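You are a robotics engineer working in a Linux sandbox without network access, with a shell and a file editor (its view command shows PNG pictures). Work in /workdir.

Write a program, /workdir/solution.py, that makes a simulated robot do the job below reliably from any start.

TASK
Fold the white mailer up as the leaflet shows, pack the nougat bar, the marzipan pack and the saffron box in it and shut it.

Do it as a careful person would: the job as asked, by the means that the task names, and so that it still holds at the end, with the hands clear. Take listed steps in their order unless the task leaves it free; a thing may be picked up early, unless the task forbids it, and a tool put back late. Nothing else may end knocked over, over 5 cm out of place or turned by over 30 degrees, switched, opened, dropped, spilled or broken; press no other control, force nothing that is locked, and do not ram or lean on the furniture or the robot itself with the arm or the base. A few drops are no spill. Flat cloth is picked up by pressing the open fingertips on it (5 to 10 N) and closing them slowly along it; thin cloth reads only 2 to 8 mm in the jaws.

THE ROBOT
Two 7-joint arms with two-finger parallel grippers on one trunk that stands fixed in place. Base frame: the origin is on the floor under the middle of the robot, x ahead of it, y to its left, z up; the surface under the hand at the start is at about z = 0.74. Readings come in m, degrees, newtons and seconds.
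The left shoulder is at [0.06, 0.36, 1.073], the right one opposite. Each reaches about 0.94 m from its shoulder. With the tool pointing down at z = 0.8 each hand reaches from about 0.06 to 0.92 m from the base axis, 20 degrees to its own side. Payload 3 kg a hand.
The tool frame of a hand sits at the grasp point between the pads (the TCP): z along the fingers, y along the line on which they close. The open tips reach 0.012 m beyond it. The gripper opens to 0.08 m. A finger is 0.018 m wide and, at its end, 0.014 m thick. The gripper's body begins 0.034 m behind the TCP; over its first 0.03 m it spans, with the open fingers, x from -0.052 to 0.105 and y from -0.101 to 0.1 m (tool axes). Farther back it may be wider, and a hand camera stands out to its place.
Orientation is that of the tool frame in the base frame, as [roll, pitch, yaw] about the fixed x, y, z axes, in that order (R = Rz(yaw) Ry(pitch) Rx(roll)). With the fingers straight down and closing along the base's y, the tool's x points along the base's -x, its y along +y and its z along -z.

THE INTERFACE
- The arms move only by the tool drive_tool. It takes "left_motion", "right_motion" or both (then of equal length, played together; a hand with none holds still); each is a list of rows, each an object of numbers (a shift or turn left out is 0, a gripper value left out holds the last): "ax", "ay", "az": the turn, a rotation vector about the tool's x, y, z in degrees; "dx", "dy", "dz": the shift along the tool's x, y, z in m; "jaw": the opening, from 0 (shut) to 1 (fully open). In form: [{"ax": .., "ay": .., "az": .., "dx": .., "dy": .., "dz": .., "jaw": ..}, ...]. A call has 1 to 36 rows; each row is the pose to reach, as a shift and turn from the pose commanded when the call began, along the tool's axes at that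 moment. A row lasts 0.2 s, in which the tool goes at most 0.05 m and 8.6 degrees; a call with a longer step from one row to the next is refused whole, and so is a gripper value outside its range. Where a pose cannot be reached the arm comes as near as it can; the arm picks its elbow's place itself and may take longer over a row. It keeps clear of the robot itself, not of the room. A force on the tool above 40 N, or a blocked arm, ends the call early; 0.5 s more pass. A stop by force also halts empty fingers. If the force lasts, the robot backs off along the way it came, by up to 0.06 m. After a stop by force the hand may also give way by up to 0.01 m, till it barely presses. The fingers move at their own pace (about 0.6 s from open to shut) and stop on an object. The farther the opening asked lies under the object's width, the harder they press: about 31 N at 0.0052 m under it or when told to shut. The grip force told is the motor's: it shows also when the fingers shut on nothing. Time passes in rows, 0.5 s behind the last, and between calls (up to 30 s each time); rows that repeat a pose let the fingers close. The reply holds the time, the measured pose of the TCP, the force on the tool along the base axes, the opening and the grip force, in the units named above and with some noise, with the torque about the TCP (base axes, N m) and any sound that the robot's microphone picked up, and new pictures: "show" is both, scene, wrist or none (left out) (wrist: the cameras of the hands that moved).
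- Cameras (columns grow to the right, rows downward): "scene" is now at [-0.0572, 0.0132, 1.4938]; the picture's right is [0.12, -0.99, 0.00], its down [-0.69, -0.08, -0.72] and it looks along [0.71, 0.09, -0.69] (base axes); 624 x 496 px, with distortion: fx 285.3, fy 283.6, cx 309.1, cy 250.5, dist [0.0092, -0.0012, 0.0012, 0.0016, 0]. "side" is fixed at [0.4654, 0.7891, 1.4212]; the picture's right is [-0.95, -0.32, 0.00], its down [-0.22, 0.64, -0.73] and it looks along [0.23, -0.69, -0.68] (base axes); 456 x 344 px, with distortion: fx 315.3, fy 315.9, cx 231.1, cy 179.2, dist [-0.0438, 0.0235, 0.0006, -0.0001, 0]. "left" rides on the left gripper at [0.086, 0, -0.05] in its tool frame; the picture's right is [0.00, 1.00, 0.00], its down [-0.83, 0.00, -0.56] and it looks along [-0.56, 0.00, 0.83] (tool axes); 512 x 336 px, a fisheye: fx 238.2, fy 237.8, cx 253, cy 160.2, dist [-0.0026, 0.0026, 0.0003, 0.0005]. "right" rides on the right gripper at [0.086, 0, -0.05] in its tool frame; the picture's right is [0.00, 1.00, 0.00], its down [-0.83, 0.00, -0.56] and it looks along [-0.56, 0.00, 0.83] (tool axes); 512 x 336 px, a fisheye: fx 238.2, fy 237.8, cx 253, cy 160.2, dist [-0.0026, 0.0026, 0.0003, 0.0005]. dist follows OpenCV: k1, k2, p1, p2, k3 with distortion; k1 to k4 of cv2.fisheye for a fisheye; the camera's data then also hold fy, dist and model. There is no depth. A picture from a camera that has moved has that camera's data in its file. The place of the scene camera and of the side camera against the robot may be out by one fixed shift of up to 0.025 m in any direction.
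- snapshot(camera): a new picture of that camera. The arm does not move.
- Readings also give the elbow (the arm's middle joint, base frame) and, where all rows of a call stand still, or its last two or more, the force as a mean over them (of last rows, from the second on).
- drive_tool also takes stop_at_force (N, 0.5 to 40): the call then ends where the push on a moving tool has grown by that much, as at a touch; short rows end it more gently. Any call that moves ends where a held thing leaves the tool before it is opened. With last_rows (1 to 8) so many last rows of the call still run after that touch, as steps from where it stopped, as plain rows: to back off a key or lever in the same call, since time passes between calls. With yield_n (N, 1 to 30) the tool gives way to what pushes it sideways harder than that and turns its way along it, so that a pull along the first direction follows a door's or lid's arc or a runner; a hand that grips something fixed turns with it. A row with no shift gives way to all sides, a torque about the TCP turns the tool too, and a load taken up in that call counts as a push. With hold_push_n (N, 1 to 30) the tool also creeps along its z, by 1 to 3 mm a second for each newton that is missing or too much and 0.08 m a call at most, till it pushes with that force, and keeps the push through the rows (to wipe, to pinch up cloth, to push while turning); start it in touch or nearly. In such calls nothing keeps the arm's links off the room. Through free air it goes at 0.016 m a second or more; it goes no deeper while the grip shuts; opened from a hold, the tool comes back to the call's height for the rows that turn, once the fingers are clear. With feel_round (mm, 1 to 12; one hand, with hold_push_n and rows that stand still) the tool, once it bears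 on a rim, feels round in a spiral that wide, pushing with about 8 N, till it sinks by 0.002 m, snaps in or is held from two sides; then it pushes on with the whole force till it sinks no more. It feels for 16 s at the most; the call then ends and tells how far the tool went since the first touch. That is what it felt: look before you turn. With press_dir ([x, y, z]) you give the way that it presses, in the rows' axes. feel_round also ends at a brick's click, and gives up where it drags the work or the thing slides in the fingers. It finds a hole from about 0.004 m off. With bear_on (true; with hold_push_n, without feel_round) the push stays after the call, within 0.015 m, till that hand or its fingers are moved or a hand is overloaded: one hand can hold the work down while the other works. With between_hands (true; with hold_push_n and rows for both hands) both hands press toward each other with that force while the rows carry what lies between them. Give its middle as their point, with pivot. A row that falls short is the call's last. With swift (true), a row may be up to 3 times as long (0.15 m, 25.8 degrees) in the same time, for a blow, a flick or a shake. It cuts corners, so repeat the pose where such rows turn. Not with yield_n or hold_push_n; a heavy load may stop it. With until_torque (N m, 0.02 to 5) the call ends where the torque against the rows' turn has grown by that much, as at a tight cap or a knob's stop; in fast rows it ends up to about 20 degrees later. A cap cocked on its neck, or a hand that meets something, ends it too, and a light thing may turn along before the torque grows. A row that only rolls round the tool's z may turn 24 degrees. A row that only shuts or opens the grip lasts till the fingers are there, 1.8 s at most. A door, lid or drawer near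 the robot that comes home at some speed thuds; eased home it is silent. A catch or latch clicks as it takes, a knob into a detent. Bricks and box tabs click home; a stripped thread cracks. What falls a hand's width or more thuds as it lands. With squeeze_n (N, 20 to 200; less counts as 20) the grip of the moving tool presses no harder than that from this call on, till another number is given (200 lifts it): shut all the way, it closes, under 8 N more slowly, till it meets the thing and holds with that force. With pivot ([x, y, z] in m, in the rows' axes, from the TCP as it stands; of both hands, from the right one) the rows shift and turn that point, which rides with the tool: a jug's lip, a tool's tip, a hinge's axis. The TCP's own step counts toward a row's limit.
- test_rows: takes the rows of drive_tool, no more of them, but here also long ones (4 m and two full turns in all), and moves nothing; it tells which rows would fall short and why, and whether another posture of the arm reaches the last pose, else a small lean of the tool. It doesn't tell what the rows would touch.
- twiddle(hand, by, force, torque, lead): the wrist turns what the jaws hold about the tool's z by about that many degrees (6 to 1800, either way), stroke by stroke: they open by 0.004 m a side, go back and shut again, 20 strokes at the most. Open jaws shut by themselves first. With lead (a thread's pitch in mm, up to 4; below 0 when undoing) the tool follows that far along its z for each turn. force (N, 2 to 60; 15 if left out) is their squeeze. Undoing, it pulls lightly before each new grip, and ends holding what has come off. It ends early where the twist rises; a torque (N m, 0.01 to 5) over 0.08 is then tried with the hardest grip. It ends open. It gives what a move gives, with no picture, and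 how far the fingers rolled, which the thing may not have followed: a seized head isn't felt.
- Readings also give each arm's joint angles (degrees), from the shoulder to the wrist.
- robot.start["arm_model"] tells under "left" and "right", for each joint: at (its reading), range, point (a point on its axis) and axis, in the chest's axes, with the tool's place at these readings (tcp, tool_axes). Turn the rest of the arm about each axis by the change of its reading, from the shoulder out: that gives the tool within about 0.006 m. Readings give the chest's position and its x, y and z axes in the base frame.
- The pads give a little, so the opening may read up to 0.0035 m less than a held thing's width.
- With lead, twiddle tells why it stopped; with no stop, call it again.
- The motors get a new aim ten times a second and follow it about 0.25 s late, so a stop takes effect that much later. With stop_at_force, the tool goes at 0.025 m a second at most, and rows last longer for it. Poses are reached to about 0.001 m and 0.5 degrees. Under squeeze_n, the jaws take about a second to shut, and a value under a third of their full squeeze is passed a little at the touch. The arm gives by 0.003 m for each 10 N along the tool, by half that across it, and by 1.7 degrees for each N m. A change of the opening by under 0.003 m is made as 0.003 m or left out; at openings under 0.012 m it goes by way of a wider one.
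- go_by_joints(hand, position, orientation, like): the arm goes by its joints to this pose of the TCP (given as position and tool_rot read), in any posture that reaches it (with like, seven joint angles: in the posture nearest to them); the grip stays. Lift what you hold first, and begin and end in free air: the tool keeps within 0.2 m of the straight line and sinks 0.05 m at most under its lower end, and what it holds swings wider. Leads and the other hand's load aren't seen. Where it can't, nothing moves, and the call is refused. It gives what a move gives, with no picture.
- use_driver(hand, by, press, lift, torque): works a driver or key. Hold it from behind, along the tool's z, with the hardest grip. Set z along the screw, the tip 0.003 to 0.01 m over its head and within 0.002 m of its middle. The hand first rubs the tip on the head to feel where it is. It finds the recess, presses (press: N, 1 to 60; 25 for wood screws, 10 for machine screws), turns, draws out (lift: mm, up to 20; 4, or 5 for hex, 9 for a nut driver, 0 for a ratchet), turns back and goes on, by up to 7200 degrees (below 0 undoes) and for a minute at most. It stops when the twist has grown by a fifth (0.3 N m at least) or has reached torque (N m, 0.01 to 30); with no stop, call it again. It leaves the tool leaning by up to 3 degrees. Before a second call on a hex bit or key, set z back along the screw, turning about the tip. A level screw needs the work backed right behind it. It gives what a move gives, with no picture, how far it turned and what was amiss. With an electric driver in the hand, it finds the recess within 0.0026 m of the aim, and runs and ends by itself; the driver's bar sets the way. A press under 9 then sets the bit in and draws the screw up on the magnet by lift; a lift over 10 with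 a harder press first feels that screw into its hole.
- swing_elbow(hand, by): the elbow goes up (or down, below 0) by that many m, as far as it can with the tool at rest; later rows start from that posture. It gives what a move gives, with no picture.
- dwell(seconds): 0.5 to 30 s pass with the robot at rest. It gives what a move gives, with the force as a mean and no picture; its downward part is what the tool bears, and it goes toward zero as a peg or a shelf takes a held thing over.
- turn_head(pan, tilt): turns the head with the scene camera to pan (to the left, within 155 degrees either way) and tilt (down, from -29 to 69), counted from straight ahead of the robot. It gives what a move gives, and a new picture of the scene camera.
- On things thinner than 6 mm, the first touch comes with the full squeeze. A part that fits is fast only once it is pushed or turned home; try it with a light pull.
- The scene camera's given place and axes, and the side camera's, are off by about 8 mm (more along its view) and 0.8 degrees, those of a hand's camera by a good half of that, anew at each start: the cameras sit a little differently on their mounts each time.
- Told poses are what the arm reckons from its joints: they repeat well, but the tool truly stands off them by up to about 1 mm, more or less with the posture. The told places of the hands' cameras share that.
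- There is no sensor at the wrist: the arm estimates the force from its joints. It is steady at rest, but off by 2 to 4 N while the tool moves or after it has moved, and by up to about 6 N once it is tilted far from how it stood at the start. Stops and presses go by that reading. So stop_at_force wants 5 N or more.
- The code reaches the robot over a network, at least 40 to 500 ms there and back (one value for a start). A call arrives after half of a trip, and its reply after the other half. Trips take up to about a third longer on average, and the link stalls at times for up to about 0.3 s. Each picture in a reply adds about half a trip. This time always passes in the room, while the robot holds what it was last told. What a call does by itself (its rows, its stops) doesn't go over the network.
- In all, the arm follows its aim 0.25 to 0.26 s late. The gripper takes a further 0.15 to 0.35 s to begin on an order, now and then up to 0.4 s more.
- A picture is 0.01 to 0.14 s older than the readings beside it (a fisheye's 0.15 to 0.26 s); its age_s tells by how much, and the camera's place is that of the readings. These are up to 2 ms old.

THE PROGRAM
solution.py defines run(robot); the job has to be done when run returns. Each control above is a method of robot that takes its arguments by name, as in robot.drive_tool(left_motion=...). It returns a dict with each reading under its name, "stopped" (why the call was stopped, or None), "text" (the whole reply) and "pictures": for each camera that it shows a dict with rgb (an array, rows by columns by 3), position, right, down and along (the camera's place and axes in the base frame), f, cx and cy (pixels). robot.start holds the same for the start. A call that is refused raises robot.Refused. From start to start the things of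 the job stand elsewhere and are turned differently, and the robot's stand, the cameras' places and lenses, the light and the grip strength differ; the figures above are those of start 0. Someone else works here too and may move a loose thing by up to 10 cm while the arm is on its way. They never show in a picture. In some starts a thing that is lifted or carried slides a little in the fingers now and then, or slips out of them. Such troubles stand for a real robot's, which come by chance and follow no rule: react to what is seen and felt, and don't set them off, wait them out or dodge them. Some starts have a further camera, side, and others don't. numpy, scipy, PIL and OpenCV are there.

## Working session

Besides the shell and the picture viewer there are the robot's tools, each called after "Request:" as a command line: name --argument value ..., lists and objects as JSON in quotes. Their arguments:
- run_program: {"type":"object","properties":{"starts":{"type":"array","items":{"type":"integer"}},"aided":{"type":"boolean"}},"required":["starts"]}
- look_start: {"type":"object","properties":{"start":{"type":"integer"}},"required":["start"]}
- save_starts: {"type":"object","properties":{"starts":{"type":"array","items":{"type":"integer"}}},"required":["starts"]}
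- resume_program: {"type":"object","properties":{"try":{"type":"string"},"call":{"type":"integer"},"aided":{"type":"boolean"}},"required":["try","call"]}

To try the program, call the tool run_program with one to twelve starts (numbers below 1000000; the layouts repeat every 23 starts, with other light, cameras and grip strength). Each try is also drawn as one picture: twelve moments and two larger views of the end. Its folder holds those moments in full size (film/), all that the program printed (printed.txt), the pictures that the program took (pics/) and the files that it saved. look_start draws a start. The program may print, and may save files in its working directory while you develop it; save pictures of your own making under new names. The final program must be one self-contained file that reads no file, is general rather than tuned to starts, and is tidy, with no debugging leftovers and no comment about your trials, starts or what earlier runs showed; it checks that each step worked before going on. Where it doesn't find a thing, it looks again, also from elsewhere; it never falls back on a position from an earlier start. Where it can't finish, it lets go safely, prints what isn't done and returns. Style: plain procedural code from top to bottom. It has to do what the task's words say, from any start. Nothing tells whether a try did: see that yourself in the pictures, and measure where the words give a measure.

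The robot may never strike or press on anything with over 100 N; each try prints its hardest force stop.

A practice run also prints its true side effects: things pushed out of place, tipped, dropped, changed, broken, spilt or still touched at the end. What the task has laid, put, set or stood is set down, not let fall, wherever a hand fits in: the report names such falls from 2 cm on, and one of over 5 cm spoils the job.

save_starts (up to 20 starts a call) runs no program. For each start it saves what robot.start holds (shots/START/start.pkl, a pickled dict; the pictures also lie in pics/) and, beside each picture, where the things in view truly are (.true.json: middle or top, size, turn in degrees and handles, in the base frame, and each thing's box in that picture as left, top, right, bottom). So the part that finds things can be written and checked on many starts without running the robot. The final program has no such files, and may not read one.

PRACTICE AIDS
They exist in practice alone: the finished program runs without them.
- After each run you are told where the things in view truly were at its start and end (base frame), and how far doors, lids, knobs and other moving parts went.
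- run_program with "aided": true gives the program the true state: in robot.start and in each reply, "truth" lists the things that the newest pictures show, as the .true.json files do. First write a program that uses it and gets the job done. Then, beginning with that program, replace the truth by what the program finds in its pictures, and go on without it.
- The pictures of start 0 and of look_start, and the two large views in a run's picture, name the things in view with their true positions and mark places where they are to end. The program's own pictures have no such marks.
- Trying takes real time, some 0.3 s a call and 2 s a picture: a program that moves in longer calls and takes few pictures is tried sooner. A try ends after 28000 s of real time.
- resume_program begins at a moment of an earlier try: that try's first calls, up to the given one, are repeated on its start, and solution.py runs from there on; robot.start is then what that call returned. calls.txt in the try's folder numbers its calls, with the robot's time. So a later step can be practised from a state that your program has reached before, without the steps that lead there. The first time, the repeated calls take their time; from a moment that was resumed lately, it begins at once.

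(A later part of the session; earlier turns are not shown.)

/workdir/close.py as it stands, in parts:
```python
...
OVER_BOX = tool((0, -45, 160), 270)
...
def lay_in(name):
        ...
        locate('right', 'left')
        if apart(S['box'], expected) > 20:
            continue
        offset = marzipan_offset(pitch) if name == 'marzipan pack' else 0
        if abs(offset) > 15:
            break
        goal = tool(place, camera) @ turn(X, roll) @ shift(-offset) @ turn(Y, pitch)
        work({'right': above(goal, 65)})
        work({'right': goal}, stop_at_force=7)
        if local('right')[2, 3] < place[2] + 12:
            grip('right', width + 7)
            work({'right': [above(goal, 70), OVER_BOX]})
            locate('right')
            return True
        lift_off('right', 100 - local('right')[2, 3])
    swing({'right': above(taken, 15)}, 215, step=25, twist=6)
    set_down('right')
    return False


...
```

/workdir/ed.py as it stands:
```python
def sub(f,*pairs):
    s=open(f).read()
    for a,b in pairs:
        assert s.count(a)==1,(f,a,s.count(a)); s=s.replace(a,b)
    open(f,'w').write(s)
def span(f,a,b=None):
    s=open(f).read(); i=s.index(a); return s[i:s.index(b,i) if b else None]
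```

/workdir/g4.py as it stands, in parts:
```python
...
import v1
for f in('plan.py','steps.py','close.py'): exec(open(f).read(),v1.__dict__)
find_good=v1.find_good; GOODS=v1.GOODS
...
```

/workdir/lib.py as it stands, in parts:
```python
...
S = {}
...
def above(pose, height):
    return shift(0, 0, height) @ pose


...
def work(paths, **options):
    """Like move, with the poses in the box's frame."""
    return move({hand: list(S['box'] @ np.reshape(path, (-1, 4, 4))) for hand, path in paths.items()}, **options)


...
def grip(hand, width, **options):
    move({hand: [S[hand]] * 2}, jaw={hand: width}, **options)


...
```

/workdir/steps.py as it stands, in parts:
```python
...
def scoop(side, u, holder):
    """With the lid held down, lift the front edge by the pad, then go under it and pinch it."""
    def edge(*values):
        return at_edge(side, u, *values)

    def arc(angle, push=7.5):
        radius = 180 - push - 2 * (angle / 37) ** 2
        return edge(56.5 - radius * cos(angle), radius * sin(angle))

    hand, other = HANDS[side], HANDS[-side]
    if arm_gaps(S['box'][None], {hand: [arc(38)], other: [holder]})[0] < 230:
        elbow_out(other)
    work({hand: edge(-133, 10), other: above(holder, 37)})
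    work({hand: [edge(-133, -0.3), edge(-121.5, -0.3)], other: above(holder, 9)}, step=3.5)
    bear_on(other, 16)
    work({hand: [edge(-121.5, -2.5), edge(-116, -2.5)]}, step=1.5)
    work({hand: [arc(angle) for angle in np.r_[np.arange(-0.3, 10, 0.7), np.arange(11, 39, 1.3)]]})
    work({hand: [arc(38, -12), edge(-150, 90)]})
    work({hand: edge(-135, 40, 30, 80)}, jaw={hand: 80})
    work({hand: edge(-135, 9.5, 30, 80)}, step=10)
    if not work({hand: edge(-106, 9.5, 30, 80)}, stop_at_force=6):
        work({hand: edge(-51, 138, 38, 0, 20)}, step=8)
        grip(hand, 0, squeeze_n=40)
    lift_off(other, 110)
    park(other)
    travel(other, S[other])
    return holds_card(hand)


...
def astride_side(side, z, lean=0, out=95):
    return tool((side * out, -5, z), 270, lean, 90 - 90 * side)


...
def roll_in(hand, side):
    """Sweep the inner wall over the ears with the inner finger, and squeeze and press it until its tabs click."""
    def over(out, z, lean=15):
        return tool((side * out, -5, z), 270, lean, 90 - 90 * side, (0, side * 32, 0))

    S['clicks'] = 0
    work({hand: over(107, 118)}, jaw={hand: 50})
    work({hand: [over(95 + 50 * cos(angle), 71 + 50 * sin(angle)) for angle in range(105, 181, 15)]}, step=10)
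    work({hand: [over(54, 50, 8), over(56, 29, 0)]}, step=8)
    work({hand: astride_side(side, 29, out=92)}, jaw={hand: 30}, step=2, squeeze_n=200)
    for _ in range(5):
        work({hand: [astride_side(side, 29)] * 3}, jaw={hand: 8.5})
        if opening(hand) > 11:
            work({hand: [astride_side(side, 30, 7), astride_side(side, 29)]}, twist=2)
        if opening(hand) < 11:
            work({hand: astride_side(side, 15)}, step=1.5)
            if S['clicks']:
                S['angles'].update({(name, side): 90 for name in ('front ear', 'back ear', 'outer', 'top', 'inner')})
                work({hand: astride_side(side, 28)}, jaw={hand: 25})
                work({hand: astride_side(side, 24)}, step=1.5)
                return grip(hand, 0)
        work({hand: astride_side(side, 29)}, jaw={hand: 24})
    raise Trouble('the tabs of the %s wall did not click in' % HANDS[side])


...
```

```bash
cd /workdir && grep -h -o "mar\[.*" runs/0[6-9]*/log.txt | tail -22; grep -E "lay_in" runs/099_start6/moves.txt | head -8 | cut -c1-100; grep -E "lay_in|good m" runs/099_start{6,1,16}/log.txt | cut -c1-150 | head -30
```

```text
mar[-32   3 105]
mar[-32   3  88]
mar[-32   3  66]
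mar[-32   3  46]
mar[-32   2  27]
mar[-32  -3  12]
mar[-32  -3  12]
mar[-32  -3  12]
mar[-35  -1  12] saf[38  7 11] nou[ 0  6 29]
mar[-32   3  12] saf[41  6 11] nou[ 4  9 29]
mar[-33   1  12] saf[40  4 11] nou[ 4  6 29]
mar[-34  -1  12] saf[38  5 11] nou[ 3  6 29]
mar[-35  -1  12] saf[38  7 11] nou[ 1  6 29]
mar[-34   0  12] saf[37 12 11] nou[ 0  7 29]
mar[-35  -3  12] saf[43  5 11] nou[ 3  6 29]
197 swing/lay_in l[-300  -29  270] F[ 1 -1 -1] w24 r[-32   2 100] F[ 0  0 -3] w49 [ 44 -12 -48 135 -
202 lay_in/pack l[-300  -29  270] F[ 1  0 -2] w24 r[-34   4  84] F[-1 -1 -2] w49 [ 44 -12 -48 135 -1
203 lay_in/pack l[-300  -29  270] F[ 1 -1 -2] w24 r[-33   3  20] F[-2  0  0] w49 [ 44 -12 -48 135 -1
204 grip/lay_in l[-300  -29  270] F[ 1 -1 -2] w24 r[-33   3  20] F[-2  0  0] w57 [ 44 -12 -48 135 -1
205 lay_in/pack l[-300  -29  270] F[ 1 -1  0] w24 r[  0 -44 161] F[-1  0  0] w57 [ 44 -12 -48 135 -1
219 swing/lay_in l[-301  -30  270] F[ 1  0 -1] w24 r[ 38   6 100] F[-1  0  0] w41 [ 44 -12 -48 135 -
223 lay_in/pack l[-301  -28  270] F[ 1  0 -1] w24 r[38  7 86] F[0 1 0] w36 [ 44 -12 -48 135 -11  53 
224 lay_in/pack l[-301  -28  270] F[ 1  0 -1] w24 r[38  7 86] F[0 1 0] w21 [ 44 -12 -48 135 -11  53 
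runs/099_start6/log.txt:188 good marzipan pack 0.60 [ 664 -198  755] (array([-4. ,  1.3]), 3)
runs/099_start6/log.txt:190 good marzipan pack 0.64 [ 664 -198  755] (array([-2.1, -0.6]), 0)
runs/099_start6/log.txt:200 lay_in ok 66/70 was [0 1] 0 err [-1.1 -0.6] 0.1   FW=89 L=-56 rT=93(-3) rI=87(+3) 
runs/099_start6/log.txt:207 lay_in ok 90/91 was [-2 -7] -1 err [-0.9  0.4] -0.2   FW=89 L=-56 rT=93(-3) rI=87(+3) 
runs/099_start6/log.txt:222 lay_in ok 63/75 was [-1  0] -0 err [-0.9 -0.9] 0.1   FW=89 L=-56 rT=93(-3) rI=87(+3) 
runs/099_start6/log.txt:230 lay_in ok 92/92 was [-1 -1] -0 err [-1.1  0.3] -0.1   FW=89 L=-63(+7) rT=93(-3) rI=87(+3) 
runs/099_start6/log.txt:244 lay_in ok 54/59 was [-1  0] -0 err [ 1.2 -2.1] -0.3   FW=89 L=-63(+7) rT=93(-3) rI=87(+3) 
runs/099_start6/log.txt:250 lay_in ok 93/93 was [ 1 -2] -0 err [-1.2  0.3] -0.1   FW=89 L=-63(+7) rT=93(-3) rI=87(+3) 
runs/099_start1/log.txt:188 good marzipan pack 0.58 [ 570 -229  755] (array([-1.3, -2.1]), 0)
runs/099_start1/log.txt:190 good marzipan pack 0.79 [ 570 -229  755] (array([-0.7, -1.1]), 0)
runs/099_start1/log.txt:198 lay_in ok 85/91 was [ 1 -1] 0 err [-0.7 -1.1] 0.1   FW=89 L=-56 
runs/099_start1/log.txt:205 lay_in ok 92/93 was [-1 -3] -0 err [-0.9 -0.2] 0.2   FW=89 L=-56 
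runs/099_start1/log.txt:218 lay_in ok 72/79 was [-1  0] 0 err [-0.9 -1.5] 0.2   FW=89 L=-56 
runs/099_start1/log.txt:224 lay_in ok 93/93 was [-1 -1] 0 err [-0.5 -0.1] 0.1   FW=89 L=-62(+4) 
runs/099_start1/log.txt:239 lay_in ok 49/54 was [-1  0] 0 err [ 0.8 -1.6] -0.5   FW=89 L=-62(+4) 
runs/099_start1/log.txt:245 lay_in ok 92/92 was [ 1 -1] -0 err [-0.9  0.1] 0.4   FW=89 L=-62(+4) 
runs/099_start16/log.txt:179 good marzipan pack 0.50 [ 554 -278  755] (array([3.5, 3. ]), -2)
runs/099_start16/log.txt:181 good marzipan pack 0.86 [ 554 -278  755] (array([-2.9,  0.9]), 1)
runs/099_start16/log.txt:189 lay_in ok 125/142 was [1 0] -0 err [-0.3  0.1] -0.2   FW=89 L=-56 rI=87(+3) 
runs/099_start16/log.txt:196 lay_in ok 88/89 was [0 0] -0 err [-0.3  0.9] -0.3   FW=89 L=-56 rI=87(+3) 
runs/099_start16/log.txt:212 lay_in ok 117/145 was [0 1] -0 err [-1.5  2.6] 1.7   FW=89 L=-56 rI=87(+3) 
runs/099_start16/log.txt:218 lay_in ok 89/89 was [-2  3] 2 err [0.6 0.1] -0.3   FW=89 L=-63(+5) rI=87(+3) 
runs/099_start16/log.txt:231 lay_in ok 82/123 was [1 0] -0 err [-0.8 -1. ] -0.2   FW=89 L=-63(+5) rI=87(+3) 
runs/099_start16/log.txt:237 lay_in ok 87/88 was [-1 -1] -0 err [0.  1.2] -0.1   FW=89 L=-63(+5) rI=87(+3) 
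```

```bash
cd /workdir && python3 - <<'E'
from ed import *
sub('steps.py',("""    if not work({hand: edge(-106, 9.5, 30, 80)}, stop_at_force=6):
        work({hand: edge(-51, 138, 38, 0, 20)}, step=8)
        grip(hand, 0, squeeze_n=40)
""","""    work({hand: edge(-106, 9.5, 30, 80)}, stop_at_force=6)
    work({hand: edge(-51, 138, 38, 0, 20)}, step=8)
    grip(hand, 0, squeeze_n=40)
"""))
E
cp close.py close_keep.py; python3 - <<'E'
import sys; sys.path.insert(0,'/workdir')
from ed import *
sub('/workdir/close.py',("""        work({'right': goal}, stop_at_force=7)
""","""        for hh in (45, 30, 20, 10, 0): work({'right': above(goal, hh)}, stop_at_force=7)
"""),("""            work({'right': [above(goal, 70), OVER_BOX]})
""","""            for hh in (10, 30, 70): work({'right': above(goal, hh)})
            work({'right': OVER_BOX})
"""))
E
cd /workdir; ./mk "last='pack_goods',verbose=('lay_in',),goods=True" 099_start1/ pack_goods; cp close_keep.py close.py
```

```text
Traceback (most recent call last):
  File "/workdir/./mk", line 7, in <module>
    f=glob.glob('/workdir/runs/%s*/mark_%s.pkl'%(a[1],a[2]))[0]; b=open(f,'rb').read()
      ~~~~~~~~~~~~~~~~~~~~~~~~~~~~~~~~~~~~~~~~~~~~~~~~~~~~~~^^^
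IndexError: list index out of range
```

```bash
cd /workdir && python3 - <<'E'
import sys; sys.path.insert(0,'/workdir')
from ed import *
sub('/workdir/close.py',("""        work({'right': goal}, stop_at_force=7)
""","""        for hh in (45, 30, 20, 10, 0): work({'right': above(goal, hh)}, stop_at_force=7)
"""),("""            work({'right': [above(goal, 70), OVER_BOX]})
""","""            for hh in (10, 30, 70): work({'right': above(goal, hh)})
            work({'right': OVER_BOX})
"""))
E
./mk "last='pack_goods',verbose=('lay_in',),goods=True" 099_start6 pack_goods; cp close_keep.py close.py
```

```text
099_start6 call 177
```

Request:
resume_program --try "099_start6" --call 177 --aided true

```text
start 6: the program ran to its end; ended at 416 s after 18 calls; force stops 0; side effects: none; picture: runs/100_start6/film.png
truly, at the start (base frame, m): white mailer middle [0.555, 0.249, 0.741], turned -98.0 degrees; nougat bar middle [0.699, -0.276, 0.754], turned -156.0 degrees; white mailer inside top [0.559, 0.249, 0.743], turned -98.0 degrees; marzipan pack middle [0.664, -0.198, 0.755], turned -156.0 degrees; saffron box middle [0.629, -0.12, 0.754], turned -156.0 degrees; goods tray middle [0.664, -0.198, 0.746], turned -156.0 degrees; white mailer front wall middle [0.466, 0.261, 0.741], turned to 0.0 degrees (shut 90.0, open 0.0); white mailer left front ear middle [0.483, 0.38, 0.741], turned to -0.0 degrees (shut 90.0, open 0.0); white mailer left outer wall middle [0.572, 0.38, 0.741], turned to -0.0 degrees (shut 90.0, open 0.0); white mailer back wall middle [0.644, 0.237, 0.741], turned to -0.0 degrees (shut 90.0, open 0.0); white mailer left wall top middle [0.577, 0.416, 0.741], turned to 0.0 degrees (shut 90.0, open 0.0); white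 mailer right front ear middle [0.451, 0.142, 0.741], turned to -0.0 degrees (shut 90.0, open 0.0); white mailer left back ear middle [0.659, 0.356, 0.741], turned to 0.0 degrees (shut 90.0, open 0.0); white mailer right outer wall middle [0.538, 0.118, 0.741], turned to -0.0 degrees (shut 90.0, open 0.0); white mailer left inner wall middle [0.582, 0.452, 0.741], turned to 0.0 degrees (shut 90.0, open 0.0); white mailer right back ear middle [0.627, 0.118, 0.741], turned to 0.0 degrees (shut 90.0, open 0.0)
truly, at the end (base frame, m): white mailer middle [0.691, 0.031, 0.742], turned 162.0 degrees; nougat bar middle [0.71, -0.292, 0.754], turned -161.0 degrees; white mailer inside top [0.69, 0.028, 0.743], turned 162.0 degrees; marzipan pack middle [0.701, -0.236, 0.755], turned -165.0 degrees; saffron box middle [0.665, -0.13, 0.754], turned -153.0 degrees; white mailer right inner wall middle [0.496, 0.094, 0.744], turned to 0.8 degrees (shut 90.0, open 0.0); white mailer right front ear middle [0.598, 0.132, 0.773], turned to -16.6 degrees (shut 90.0, open 0.0); white mailer right wall top middle [0.53, 0.083, 0.742], turned to 0.7 degrees (shut 90.0, open 0.0); white mailer right outer wall middle [0.565, 0.072, 0.742], turned to 0.6 degrees (shut 90.0, open 0.0); white mailer right back ear middle [0.552, -0.008, 0.763], turned to -1.5 degrees (shut 90.0, open 0.0); white mailer tuck flap middle [0.619, -0.192, 0.797], turned to 51.3 degrees (shut 90.0, open 0.0); white mailer right lid wing middle [0.536, -0.086, 0.782], turned to 0.1 degrees (shut 90.0, open 0.0); white mailer front wall middle [0.71, 0.089, 0.775], turned to 83.4 degrees (shut 90.0, open 0.0); white mailer lid middle [0.642, -0.12, 0.782], turned to -50.1 degrees (shut 90.0, open 0.0); goods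 tray middle [0.683, -0.212, 0.746], turned -161.0 degrees; white mailer back wall middle [0.666, -0.046, 0.765], turned to 43.6 degrees (shut 90.0, open 0.0)
truly, parts that move: white mailer front wall turns from 90 (shut) to 0 (open) degrees: 0 at the start, 0 to 152 on the way, 83.4 at the end; white mailer left front ear turns from 90 (shut) to 0 (open) degrees: -0 at the start, -36.6 to 162.9 on the way, 83.6 at the end; white mailer left outer wall turns from 90 (shut) to 0 (open) degrees: -0 at the start, -0 to 90.4 on the way, 50.9 at the end; white mailer back wall turns from 90 (shut) to 0 (open) degrees: -0 at the start, -0 to 92.4 on the way, 43.6 at the end; white mailer left wall top turns from 90 (shut) to 0 (open) degrees: 0 at the start, 0 to 76.6 on the way, 33.1 at the end; white mailer right front ear turns from 90 (shut) to 0 (open) degrees: -0 at the start, -36.6 to -0 on the way, -16.6 at the end; white mailer left back ear turns from 90 (shut) to 0 (open) degrees: 0 at the start, 0 to 122.5 on the way, 62.4 at the end; white mailer right outer wall turns from 90 (shut) to 0 (open) degrees: -0 at the start, -0 to 6 on the way, 0.6 at the end
```

```bash
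cd /workdir && grep -E "close_left_side|take_flap" runs/099_start6/moves.txt | sed -E 's/\[[^]]*\] \[[^]]*\] *(heard|stopped|$)/\1/' | cut -c1-150; for s in 1 16; do grep -c roll_in/close_left runs/099_start$s/moves.txt; grep -c roll_in/close_right runs/099_start$s/moves.txt; done; grep -c roll_in/close_right runs/099_start6/moves.txt;  grep -E "^(9[0-9]|1[0-3][0-9]) " runs/099_start6/log.txt | cut -c1-150
```

```text
95 prebend_left/close_left_side l[-180  507  279] F[ 1 -1 -2] w0 r[ 69 -54  52] F[-6 -1 18] w3 
96 swing/take_flap l[ 50 267 214] F[ 2 -2 -1] w80 r[ 69 -54  52] F[-5 -1 19] w3 
100 take_flap/close_left_side l[ 41 228  26] F[ 0  9 10] w80 r[ 66 -56  51] F[-2  1 16] w3 
101 take_flap/close_left_side l[ 45 179 167] F[ 1 -1 -2] w80 r[ 67 -56  51] F[-2  0 16] w3 
102 grip/take_flap l[ 45 180 167] F[ 2 -1 -2] w3 r[ 66 -56  51] F[-4  2 15] w3 
105 swing/close_left_side l[ 45 180 167] F[ 1 -1 -1] w3 r[-261   -4  101] F[1 1 0] w0 
108 close_left_side/play l[ 40 177 169] F[6 1 0] w3 r[-241   -5   13] F[-5 -2  1] w0 
109 raise_side/close_left_side l[ 38 176 167] F[ 2 -1 -1] w3 r[-108   -4  119] F[-2  1  1] w0 
110 close_left_side/play l[ 39  76 209] F[3 0 4] w3 r[-108   -5  119] F[-1  1  0] w0 
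111 roll_in/close_left_side l[ 39  76 209] F[3 0 4] w3 r[-138   -4  109] F[ 1  0 -1] w50 
112 roll_in/close_left_side l[ 39  76 208] F[4 0 3] w3 r[-77  -4  63] F[1 1 2] w50 
113 roll_in/close_left_side l[ 38  76 207] F[ 1 -1  1] w3 r[-89  -4  29] F[1 1 2] w50 
114 roll_in/close_left_side l[ 38  76 207] F[ 0 -1  1] w3 r[-92  -4  28] F[3 0 0] w30 
115 roll_in/close_left_side l[ 39  77 208] F[ 2 -1  1] w3 r[-96  -4  28] F[0 0 0] w9 
116 roll_in/close_left_side l[ 39  76 208] F[ 3  0 -1] w3 r[-96  -2  26] F[-5 -6 23] w9 
117 roll_in/close_left_side l[ 39  76 208] F[0 0 0] w3 r[-96  -4  28] F[ 0  2 -2] w24 
118 roll_in/close_left_side l[ 39  76 208] F[3 0 1] w3 r[-96  -4  28] F[-2  1  0] w9 
119 roll_in/close_left_side l[ 39  76 208] F[4 0 0] w3 r[-96  -3  27] F[-7 -9 26] w9 
120 roll_in/close_left_side l[ 38  76 208] F[ 1 -1  0] w3 r[-95  -4  29] F[ 0  1 -1] w24 
121 roll_in/close_left_side l[ 39  76 208] F[ 3 -1  1] w3 r[-96  -4  28] F[-1  1 -1] w9 
122 roll_in/close_left_side l[ 39  76 208] F[3 0 0] w3 r[-96  -3  28] F[-6 -9 26] w9 
123 roll_in/close_left_side l[ 38  76 208] F[ 1 -2  0] w3 r[-95  -3  28] F[ 0  1 -2] w24 
124 roll_in/close_left_side l[ 39  76 208] F[ 3 -1  1] w3 r[-96  -3  28] F[ 0  1 -1] w9 
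125 roll_in/close_left_side l[ 39  76 208] F[ 4 -1  0] w3 r[-95  -3  28] F[-6 -8 26] w9 heard: click, click
126 roll_in/close_left_side l[ 38  76 208] F[ 2 -2  0] w3 r[-95  -4  27] F[ 1  1 -1] w25 
127 roll_in/close_left_side l[ 39  76 208] F[ 2 -1 -1] w3 r[-95  -3  25] F[0 0 3] w25 
132 fold_flap/close_left_side l[ 40 162 103] F[5 3 1] w3 r[-95   2  25] F[-2 -5  6] w9 
133 fold_flap/close_left_side l[ 40 142 163] F[3 2 3] w3 r[-95   2  25] F[-3 -7  7] w9 
12
14
8
9
9
90 slide [565  78] -15
94 prebend_left ok 133/143 was [-1  1] -0 err [ 0.2 -1. ] -0.1   FW=90 lBE=62(-5) 
99 take_flap ok 125/165 was [ 1 -3] 0 err [ 3.5 -0.8] -0.1 tilt [0 3] est 0  FW=90 L=-36(-12) rO=3(-3) 
107 close_left_side ok 92/109 was [ 3 -1] 1 err [7.9 3.3] 0.5 tilt [1 1] est 0  L=-27 lBE=62(-6) lO=5(+4) 
131 close_left_side ok 68/80 was [1 0] -1 err [-0.2  0.7] -0.6   FW=88 L=-12 lT=80(+10) lI=101(-11) 
137 fold_flap ok 63/65 was [-1  1] -0 err [-2.7  1.2] -0.1   FW=88 L=-56(+3) lT=80(+10) lI=101(-11) 
138 slide [580 150] 100
```

```bash
cd /workdir && for d in runs/09[4-9]*; do grep -H "roll_in" $d/moves.txt | python3 -c "
import sys,re
o=[]
for l in sys.stdin:
    h='r' if 'left_side' in l else 'l'
    m=re.search(r' '+h+r'\[([^]]*)\] F\[([^]]*)\] w(\d+)',l); p=list(map(int,m[1].split())); F=list(map(int,m[2].split()))
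    if F[2]>12 or 'click' in l: o.append('%s z%d F%s w%s%s'%(h,p[2],F,m[3],' CLICK' if 'click' in l else ''))
if o: print('$d'[5:],' | '.join(o))
"; done; grep -h "prebend_left/close\|take_flap/close" runs/09[4-9]*/moves.txt | grep prebend | cut -c1-100;  grep -h "close_left_side .*lO=" runs/09[4-9]*/log.txt | cut -c1-150
```

```text
096_start2 r z24 F[0, -4, 20] w10 CLICK | l z24 F[2, 1, 22] w10 CLICK
096_start8 r z26 F[-1, -4, 24] w10 | r z25 F[0, -6, 21] w10 CLICK | l z26 F[0, 4, 27] w10 | l z26 F[0, 6, 25] w10 | l z24 F[0, 5, 21] w10 CLICK
097_start10 r z26 F[7, 2, 18] w10 | r z25 F[2, -2, 19] w10 CLICK | l z26 F[4, 1, 28] w10 | l z24 F[6, 4, 22] w10 CLICK
097_start14 r z25 F[-2, -2, 19] w10 CLICK | l z24 F[4, 1, 22] w10 CLICK
098_start11 r z25 F[-1, -7, 20] w10 CLICK | l z30 F[-4, 1, 4] w10 CLICK | l z25 F[-1, 3, 23] w10 | l z29 F[1, 8, 33] w10 | l z29 F[2, 8, 32] w9 | l z29 F[2, 8, 33] w10 | l z29 F[2, 8, 33] w10
098_start12 r z26 F[-7, -10, 25] w10 | r z25 F[-5, -9, 19] w9 CLICK | l z26 F[0, 6, 28] w10 | l z24 F[-2, 4, 21] w10 CLICK
099_start1 r z25 F[-3, -6, 21] w10 CLICK | l z26 F[3, 3, 26] w11 | l z25 F[4, 5, 24] w10 CLICK
099_start16 r z24 F[-4, -10, 24] w9 CLICK | l z30 F[-1, -1, 0] w10 CLICK | l z25 F[3, 1, 23] w10
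099_start6 r z26 F[-5, -6, 23] w9 | r z27 F[-7, -9, 26] w9 | r z28 F[-6, -9, 26] w9 | r z28 F[-6, -8, 26] w9 CLICK | l z30 F[-2, 0, 0] w10 CLICK | l z24 F[0, 2, 21] w10
93 prebend_left/close_left_side l[-234  364  280] F[0 2 0] w0 r[ 67 -55  46] F[-2 -1  7] w3 [-16  -8
93 prebend_left/close_left_side l[-167  430  280] F[0 1 0] w0 r[ 66 -60  45] F[-2 -1  7] w3 [  4 -10
100 prebend_left/close_left_side l[-81 537 280] F[ 1 -2  0] w0 r[ 68 -57  45] F[-2 -3  7] w3 [-34   
93 prebend_left/close_left_side l[-214  359  279] F[ 0  2 -1] w0 r[ 67 -55  46] F[-2 -2  8] w3 [-11 
94 prebend_left/close_left_side l[145 499 280] F[ 1  1 -1] w0 r[ 68 -56  44] F[-2  2  4] w3 [-38   3
93 prebend_left/close_left_side l[-164  446  279] F[ 1  0 -1] w0 r[ 67 -56  45] F[-3 -2  9] w3 [-26 
93 prebend_left/close_left_side l[-93 550 280] F[ 0 -1 -1] w0 r[ 68 -56  46] F[-2 -3  4] w3 [-30   2
95 prebend_left/close_left_side l[-175  466  280] F[ 0 -1  0] w0 r[ 68 -55  44] F[-3 -1  7] w3 [  0 
95 prebend_left/close_left_side l[-161  447  280] F[ 1  4 -2] w0 r[ 70 -56  45] F[-2 -2  5] w3 [ 19 
95 prebend_left/close_left_side l[-180  507  279] F[ 1 -1 -2] w0 r[ 69 -54  52] F[-6 -1 18] w3 [-22 
105 close_left_side ok 95/152 was [2 0] 1 err [-3.   1.2] 0.5 tilt [2 1] est 0  BW=69(+7) L=-26 lO=0(+4) 
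105 close_left_side ok 100/155 was [ 5 -2] 1 err [0.5 1.5] 0.1 tilt [1 1] est 0  L=-27 lFE=81(-5) lO=19 
112 close_left_side ok 90/139 was [ 3 -1] 0 err [0.4 2.3] 0.3   L=-27 lFE=82(-3) lO=22 
105 close_left_side ok 91/152 was [ 2 -2] 1 err [-3.   0.7] 0.3 tilt [1 1] est 0  BW=70(+7) L=-27 lO=0(+5) 
106 close_left_side ok 126/142 was [1 0] 0 err [-0.2  1.4] 0.6   L=-26 lO=22 
105 close_left_side ok 86/101 was [ 5 -2] 1 err [1.5 1.9] 0.3 tilt [1 0] est 0  L=-28 lO=22 
105 close_left_side ok 106/115 was [1 0] 0 err [1.9 4.7] -0.4 tilt [1 1] est 0  L=-27 lO=22 
107 close_left_side ok 93/112 was [ 2 -1] 1 err [2.7 4.8] -0.4 tilt [1 1] est 0  L=-26 lFE=82(-3) lO=20 
107 close_left_side ok 98/110 was [ 5 -1] 0 err [1.  3.6] -0.0   L=-27 lFE=82(-4) lO=21 
107 close_left_side ok 92/109 was [ 3 -1] 1 err [7.9 3.3] 0.5 tilt [1 1] est 0  L=-27 lBE=62(-6) lO=5(+4) 
```

```bash
cd /workdir && python3 - <<'E'
from ed import *
sub('steps.py',("""            work({hand: astride_side(side, 15)}, step=1.5)
            if S['clicks']:""","""            work({hand: astride_side(side, 15)}, step=1.5)
            if not S['clicks']:
                grip(hand, 12.5)  # with the squeeze eased, the whole push goes to the tabs
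            if S['clicks']:"""))
E
cp close.py close_keep.py; python3 - <<'E'
import sys; sys.path.insert(0,'/workdir')
from ed import *
sub('/workdir/close.py',("""        work({'right': goal}, stop_at_force=7)
""","""        for hh in (45, 30, 15, 0): work({'right': above(goal, hh)}, stop_at_force=7)
"""),("""            work({'right': [above(goal, 70), OVER_BOX]})
""","""            for hh in (20, 70): work({'right': above(goal, hh)})
            work({'right': OVER_BOX})
"""))
E
./mk "verbose=('lay_in',),goods=True"; cp close_keep.py close.py
```

```text
(no output)
```

Request:
run_program --starts '[17,0,3,4]' --aided true

```text
start 17: the program ran to its end; ended at 608 s after 371 calls; force stops 0; side effects: none; picture: runs/101_start17/film.png
truly, at the start (base frame, m): white mailer middle [0.501, 0.309, 0.741], turned -67.0 degrees; nougat bar middle [0.732, -0.16, 0.754], turned -103.0 degrees; white mailer inside top [0.505, 0.311, 0.743], turned -67.0 degrees; marzipan pack middle [0.649, -0.14, 0.755], turned -103.0 degrees; saffron box middle [0.566, -0.121, 0.754], turned -103.0 degrees; white mailer back wall middle [0.585, 0.344, 0.741], turned to -0.0 degrees (shut 90.0, open 0.0); white mailer right outer wall middle [0.552, 0.187, 0.741], turned to -0.0 degrees (shut 90.0, open 0.0); white mailer right back ear middle [0.63, 0.232, 0.741], turned to 0.0 degrees (shut 90.0, open 0.0); goods tray middle [0.649, -0.14, 0.746], turned -103.0 degrees; white mailer front wall middle [0.419, 0.274, 0.741], turned to 0.0 degrees (shut 90.0, open 0.0); white mailer right wall top middle [0.567, 0.153, 0.741], turned to 0.0 degrees (shut 90.0, open 0.0); white mailer right front ear middle [0.466, 0.164, 0.741], turned to -0.0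 degrees (shut 90.0, open 0.0); white mailer lid middle [0.666, 0.378, 0.741], turned to -0.0 degrees (shut 90.0, open 0.0); white mailer right lid wing middle [0.709, 0.275, 0.741], turned to 0.0 degrees (shut 90.0, open 0.0); white mailer left back ear middle [0.537, 0.454, 0.741], turned to 0.0 degrees (shut 90.0, open 0.0); white mailer right inner wall middle [0.581, 0.12, 0.741], turned to 0.0 degrees (shut 90.0, open 0.0)
truly, at the end (base frame, m): white mailer middle [0.567, 0.125, 0.741], turned -91.0 degrees; nougat bar middle [0.573, 0.126, 0.769], turned -92.0 degrees; white mailer inside top [0.571, 0.125, 0.743], turned -91.0 degrees; marzipan pack middle [0.567, 0.16, 0.752], turned 179.0 degrees; saffron box middle [0.57, 0.088, 0.751], turned -177.0 degrees; white mailer right wall top middle [0.564, 0.03, 0.808], turned to 92.4 degrees (shut 90.0, open 0.0); white mailer lid middle [0.567, 0.125, 0.806], turned to 91.2 degrees (shut 90.0, open 0.0); white mailer right lid wing middle [0.566, 0.038, 0.781], turned to 89.1 degrees (shut 90.0, open 0.0); white mailer right inner wall middle [0.564, 0.034, 0.775], turned to 87.0 degrees (shut 90.0, open 0.0); white mailer right outer wall middle [0.564, 0.027, 0.775], turned to 89.6 degrees (shut 90.0, open 0.0); white mailer right front ear middle [0.532, 0.031, 0.774], turned to 89.5 degrees (shut 90.0, open 0.0); white mailer right back ear middle [0.595, 0.03, 0.773], turned to 89.5 degrees (shut 90.0, open 0.0); white mailer front wall middle [0.51, 0.127, 0.775], turned to 89.2 degrees (shut 90.0, open 0.0); white mailer tuck flap middle [0.513, 0.127, 0.774], turned to 88.4 degrees (shut 90.0, open 0.0); white mailer back wall middle [0.622, 0.124, 0.775], turned to 91.1 degrees (shut 90.0, open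 0.0); white mailer left wall top middle [0.569, 0.221, 0.808], turned to 91.9 degrees (shut 90.0, open 0.0)
truly, parts that move: white mailer back wall turns from 90 (shut) to 0 (open) degrees: -0 at the start, -0 to 91.2 on the way, 91.1 at the end; white mailer right outer wall turns from 90 (shut) to 0 (open) degrees: -0 at the start, -0 to 90.4 on the way, 89.6 at the end; white mailer right back ear turns from 90 (shut) to 0 (open) degrees: 0 at the start, 0 to 172 on the way, 89.5 at the end; white mailer front wall turns from 90 (shut) to 0 (open) degrees: 0 at the start, 0 to 152.6 on the way, 89.2 at the end; white mailer right wall top turns from 90 (shut) to 0 (open) degrees: 0 at the start, 0 to 98.3 on the way, 92.4 at the end; white mailer right front ear turns from 90 (shut) to 0 (open) degrees: -0 at the start, -39 to 171.1 on the way, 89.5 at the end; white mailer lid turns from 90 (shut) to 0 (open) degrees: -0 at the start, -90.5 to 91.2 on the way, 91.2 at the end; white mailer right lid wing turns from 90 (shut) to 0 (open) degrees: 0 at the start, 0 to 93 on the way, 89.1 at the end

start 0: the program ran to its end; ended at 607 s after 383 calls; force stops 1, the hardest at 43 N; side effects: none; picture: runs/101_start0/film.png
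truly, at the start (base frame, m): white mailer middle [0.637, 0.217, 0.741], turned -9.0 degrees; nougat bar middle [0.668, -0.096, 0.754], turned -27.0 degrees; white mailer inside top [0.638, 0.221, 0.743], turned -9.0 degrees; marzipan pack middle [0.63, -0.172, 0.755], turned -27.0 degrees; saffron box middle [0.591, -0.248, 0.754], turned -27.0 degrees; white mailer left wall top middle [0.47, 0.242, 0.741], turned to 0.0 degrees (shut 90.0, open 0.0); white mailer left inner wall middle [0.434, 0.247, 0.741], turned to 0.0 degrees (shut 90.0, open 0.0); white mailer left outer wall middle [0.506, 0.236, 0.741], turned to -0.0 degrees (shut 90.0, open 0.0); white mailer left back ear middle [0.531, 0.322, 0.741], turned to 0.0 degrees (shut 90.0, open 0.0); white mailer left front ear middle [0.505, 0.147, 0.741], turned to -0.0 degrees (shut 90.0, open 0.0); white mailer left lid wing middle [0.553, 0.41, 0.741], turned to 0.0 degrees (shut 90.0, open 0.0); white mailer back wall middle [0.65, 0.306, 0.741], turned to -0.0 degrees (shut 90.0, open 0.0); white mailer front wall middle [0.624, 0.128, 0.741], turned to 0.0 degrees (shut 90.0, open 0.0); white mailer lid middle [0.663, 0.393, 0.741], turned to -0.0 degrees (shut 90.0, open 0.0); goods tray middle [0.63, -0.172, 0.746], turned -27.0 degrees; white mailer right back ear middle [0.769, 0.287, 0.741], turned to 0.0 degrees (shut 90.0, open 0.0)
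truly, at the end (base frame, m): white mailer middle [0.572, 0.105, 0.741], turned -89.0 degrees; nougat bar middle [0.575, 0.103, 0.769], turned 91.0 degrees; white mailer inside top [0.576, 0.105, 0.743], turned -89.0 degrees; marzipan pack middle [0.57, 0.139, 0.752], turned 1.0 degrees; saffron box middle [0.579, 0.067, 0.751], turned 6.0 degrees; white mailer right wall top middle [0.574, 0.01, 0.808], turned to 92.5 degrees (shut 90.0, open 0.0); white mailer lid middle [0.572, 0.105, 0.806], turned to 91.1 degrees (shut 90.0, open 0.0); white mailer right lid wing middle [0.575, 0.018, 0.782], turned to 89.1 degrees (shut 90.0, open 0.0); white mailer right inner wall middle [0.574, 0.014, 0.775], turned to 86.8 degrees (shut 90.0, open 0.0); white mailer right outer wall middle [0.574, 0.006, 0.775], turned to 89.6 degrees (shut 90.0, open 0.0); white mailer right front ear middle [0.542, 0.009, 0.774], turned to 89.5 degrees (shut 90.0, open 0.0); white mailer right back ear middle [0.604, 0.01, 0.773], turned to 89.5 degrees (shut 90.0, open 0.0); white mailer tuck flap middle [0.518, 0.104, 0.774], turned to 88.5 degrees (shut 90.0, open 0.0); white mailer front wall middle [0.515, 0.104, 0.775], turned to 89.3 degrees (shut 90.0, open 0.0); white mailer back wall middle [0.628, 0.106, 0.775], turned to 91.1 degrees (shut 90.0, open 0.0); white mailer left wall top middle [0.57, 0.2, 0.808], turned to 91.4 degrees (shut 90.0, open 0.0)
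truly, parts that move: white mailer left wall top turns from 90 (shut) to 0 (open) degrees: 0 at the start, 0 to 97.8 on the way, 91.4 at the end; white mailer left inner wall turns from 90 (shut) to 0 (open) degrees: 0 at the start, 0 to 102.2 on the way, 88 at the end; white mailer left outer wall turns from 90 (shut) to 0 (open) degrees: -0 at the start, -0 to 90.4 on the way, 89.6 at the end; white mailer left back ear turns from 90 (shut) to 0 (open) degrees: 0 at the start, 0 to 123.5 on the way, 89.5 at the end; white mailer left front ear turns from 90 (shut) to 0 (open) degrees: -0 at the start, -38.9 to 162.7 on the way, 89.5 at the end; white mailer left lid wing turns from 90 (shut) to 0 (open) degrees: 0 at the start, -0.4 to 90.6 on the way, 89.1 at the end; white mailer back wall turns from 90 (shut) to 0 (open) degrees: -0 at the start, -0 to 91.1 on the way, 91.1 at the end; white mailer front wall turns from 90 (shut) to 0 (open) degrees: 0 at the start, 0 to 152.6 on the way, 89.3 at the end

start 3: the program ran to its end; ended at 603 s after 379 calls; force stops 1, the hardest at 43 N; side effects: none; picture: runs/101_start3/film.png
truly, at the start (base frame, m): white mailer middle [0.572, 0.283, 0.741], turned -124.0 degrees; nougat bar middle [0.518, -0.031, 0.754], turned 44.0 degrees; white mailer inside top [0.575, 0.281, 0.743], turned -124.0 degrees; marzipan pack middle [0.577, -0.092, 0.755], turned 44.0 degrees; saffron box middle [0.637, -0.153, 0.754], turned 44.0 degrees; goods tray middle [0.577, -0.092, 0.746], turned 44.0 degrees; white mailer front wall middle [0.497, 0.333, 0.741], turned to 0.0 degrees (shut 90.0, open 0.0); white mailer left front ear middle [0.565, 0.432, 0.741], turned to -0.0 degrees (shut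 90.0, open 0.0); white mailer left outer wall middle [0.645, 0.393, 0.741], turned to -0.0 degrees (shut 90.0, open 0.0); white mailer left wall top middle [0.665, 0.424, 0.741], turned to 0.0 degrees (shut 90.0, open 0.0); white mailer back wall middle [0.647, 0.233, 0.741], turned to -0.0 degrees (shut 90.0, open 0.0); white mailer left back ear middle [0.712, 0.334, 0.741], turned to 0.0 degrees (shut 90.0, open 0.0); white mailer left inner wall middle [0.685, 0.454, 0.741], turned to 0.0 degrees (shut 90.0, open 0.0); white mailer right front ear middle [0.432, 0.232, 0.741], turned to -0.0 degrees (shut 90.0, open 0.0); white mailer right outer wall middle [0.499, 0.173, 0.741], turned to -0.0 degrees (shut 90.0, open 0.0); white mailer right lid wing middle [0.659, 0.091, 0.741], turned to 0.0 degrees (shut 90.0, open 0.0)
truly, at the end (base frame, m): white mailer middle [0.515, 0.212, 0.741], turned -81.0 degrees; marzipan pack middle [0.511, 0.246, 0.752], turned 9.0 degrees; saffron box middle [0.528, 0.176, 0.751], turned 9.0 degrees; white mailer left wall top middle [0.501, 0.306, 0.809], turned to 90.1 degrees (shut 90.0, open 0.0); white mailer lid middle [0.516, 0.212, 0.806], turned to 91.2 degrees (shut 90.0, open 0.0); white mailer left lid wing middle [0.504, 0.299, 0.782], turned to 89.1 degrees (shut 90.0, open 0.0); white mailer left inner wall middle [0.502, 0.302, 0.776], turned to 89.3 degrees (shut 90.0, open 0.0); white mailer left outer wall middle [0.501, 0.31, 0.775], turned to 89.6 degrees (shut 90.0, open 0.0); white mailer left front ear middle [0.47, 0.301, 0.774], turned to 89.5 degrees (shut 90.0, open 0.0); white mailer left back ear middle [0.532, 0.311, 0.773], turned to 89.5 degrees (shut 90.0, open 0.0); white mailer front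 wall middle [0.459, 0.204, 0.775], turned to 89.2 degrees (shut 90.0, open 0.0); white mailer tuck flap middle [0.462, 0.204, 0.774], turned to 88.5 degrees (shut 90.0, open 0.0); white mailer back wall middle [0.571, 0.22, 0.775], turned to 91.1 degrees (shut 90.0, open 0.0); white mailer right wall top middle [0.53, 0.118, 0.808], turned to 91.3 degrees (shut 90.0, open 0.0); white mailer right lid wing middle [0.53, 0.126, 0.781], turned to 89.1 degrees (shut 90.0, open 0.0); white mailer right inner wall middle [0.529, 0.122, 0.775], turned to 88.1 degrees (shut 90.0, open 0.0)
truly, parts that move: white mailer front wall turns from 90 (shut) to 0 (open) degrees: 0 at the start, 0 to 153.2 on the way, 89.2 at the end; white mailer left front ear turns from 90 (shut) to 0 (open) degrees: -0 at the start, -40.3 to 164.5 on the way, 89.5 at the end; white mailer left outer wall turns from 90 (shut) to 0 (open) degrees: -0 at the start, -0 to 90.4 on the way, 89.6 at the end; white mailer left wall top turns from 90 (shut) to 0 (open) degrees: 0 at the start, 0 to 98 on the way, 90.1 at the end; white mailer back wall turns from 90 (shut) to 0 (open) degrees: -0 at the start, -0 to 91.1 on the way, 91.1 at the end; white mailer left back ear turns from 90 (shut) to 0 (open) degrees: 0 at the start, 0 to 122.1 on the way, 89.5 at the end; white mailer left inner wall turns from 90 (shut) to 0 (open) degrees: 0 at the start, 0 to 109.9 on the way, 89.3 at the end; white mailer right front ear turns from 90 (shut) to 0 (open) degrees: -0 at the start, -40.3 to 172 on the way, 89.5 at the end

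start 4: the program ran to its end; ended at 721 s after 402 calls; force stops 0; side effects: none; picture: runs/101_start4/film.png
truly, at the start (base frame, m): white mailer middle [0.636, 0.171, 0.741], turned -25.0 degrees; nougat bar middle [0.652, -0.266, 0.754], turned -105.0 degrees; white mailer inside top [0.638, 0.175, 0.743], turned -25.0 degrees; marzipan pack middle [0.57, -0.244, 0.755], turned -105.0 degrees; saffron box middle [0.488, -0.222, 0.754], turned -105.0 degrees; goods tray middle [0.57, -0.244, 0.746], turned -105.0 degrees; white mailer back wall middle [0.674, 0.253, 0.741], turned to -0.0 degrees (shut 90.0, open 0.0); white mailer left outer wall middle [0.516, 0.227, 0.741], turned to -0.0 degrees (shut 90.0, open 0.0); white mailer left back ear middle [0.564, 0.302, 0.741], turned to 0.0 degrees (shut 90.0, open 0.0); white mailer front wall middle [0.598, 0.09, 0.741], turned to 0.0 degrees (shut 90.0, open 0.0); white mailer left wall top middle [0.483, 0.242, 0.741], turned to 0.0 degrees (shut 90.0, open 0.0); white mailer left front ear middle [0.49, 0.141, 0.741], turned to -0.0 degrees (shut 90.0, open 0.0); white mailer lid middle [0.711, 0.333, 0.741], turned to -0.0 degrees (shut 90.0, open 0.0); white mailer right outer wall middle [0.756, 0.116, 0.741], turned to -0.0 degrees (shut 90.0, open 0.0); white mailer right back ear middle [0.782, 0.201, 0.741], turned to 0.0 degrees (shut 90.0, open 0.0); white mailer left inner wall middle [0.45, 0.257, 0.741], turned to 0.0 degrees (shut 90.0, open 0.0)
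truly, at the end (base frame, m): white mailer middle [0.578, 0.1, 0.741], turned -91.0 degrees; nougat bar middle [0.584, 0.098, 0.769], turned -90.0 degrees; white mailer inside top [0.582, 0.1, 0.743], turned -91.0 degrees; marzipan pack middle [0.576, 0.133, 0.752], turned 178.0 degrees; saffron box middle [0.582, 0.062, 0.751], turned -177.0 degrees; white mailer right wall top middle [0.576, 0.005, 0.808], turned to 91.5 degrees (shut 90.0, open 0.0); white mailer lid middle [0.581, 0.1, 0.815], turned to 83.6 degrees (shut 90.0, open 0.0); white mailer right lid wing middle [0.576, 0.012, 0.791], turned to 88.9 degrees (shut 90.0, open 0.0); white mailer right inner wall middle [0.576, 0.008, 0.775], turned to 87.9 degrees (shut 90.0, open 0.0); white mailer right outer wall middle [0.576, 0.001, 0.775], turned to 89.6 degrees (shut 90.0, open 0.0); white mailer right front ear middle [0.545, 0.005, 0.774], turned to 89.5 degrees (shut 90.0, open 0.0); white mailer right back ear middle [0.608, 0.004, 0.774], turned to 89.5 degrees (shut 90.0, open 0.0); white mailer tuck flap middle [0.526, 0.101, 0.792], turned to 95.0 degrees (shut 90.0, open 0.0); white mailer front wall middle [0.521, 0.101, 0.775], turned to 89.5 degrees (shut 90.0, open 0.0); white mailer back wall middle [0.635, 0.099, 0.775], turned to 89.4 degrees (shut 90.0, open 0.0); white mailer left wall top middle [0.58, 0.195, 0.809], turned to 90.0 degrees (shut 90.0, open 0.0)
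truly, parts that move: white mailer back wall turns from 90 (shut) to 0 (open) degrees: -0 at the start, -0 to 91.2 on the way, 89.4 at the end; white mailer left outer wall turns from 90 (shut) to 0 (open) degrees: -0 at the start, -0 to 90.4 on the way, 89.6 at the end; white mailer left back ear turns from 90 (shut) to 0 (open) degrees: 0 at the start, 0 to 120.3 on the way, 89.5 at the end; white mailer front wall turns from 90 (shut) to 0 (open) degrees: 0 at the start, 0 to 152.2 on the way, 89.5 at the end; white mailer left wall top turns from 90 (shut) to 0 (open) degrees: 0 at the start, 0 to 97.8 on the way, 90 at the end; white mailer left front ear turns from 90 (shut) to 0 (open) degrees: -0 at the start, -37.3 to 165.6 on the way, 89.5 at the end; white mailer lid turns from 90 (shut) to 0 (open) degrees: -0 at the start, -87.7 to 83.8 on the way, 83.6 at the end; white mailer right outer wall turns from 90 (shut) to 0 (open) degrees: -0 at the start, -0 to 90.4 on the way, 89.6 at the end
```

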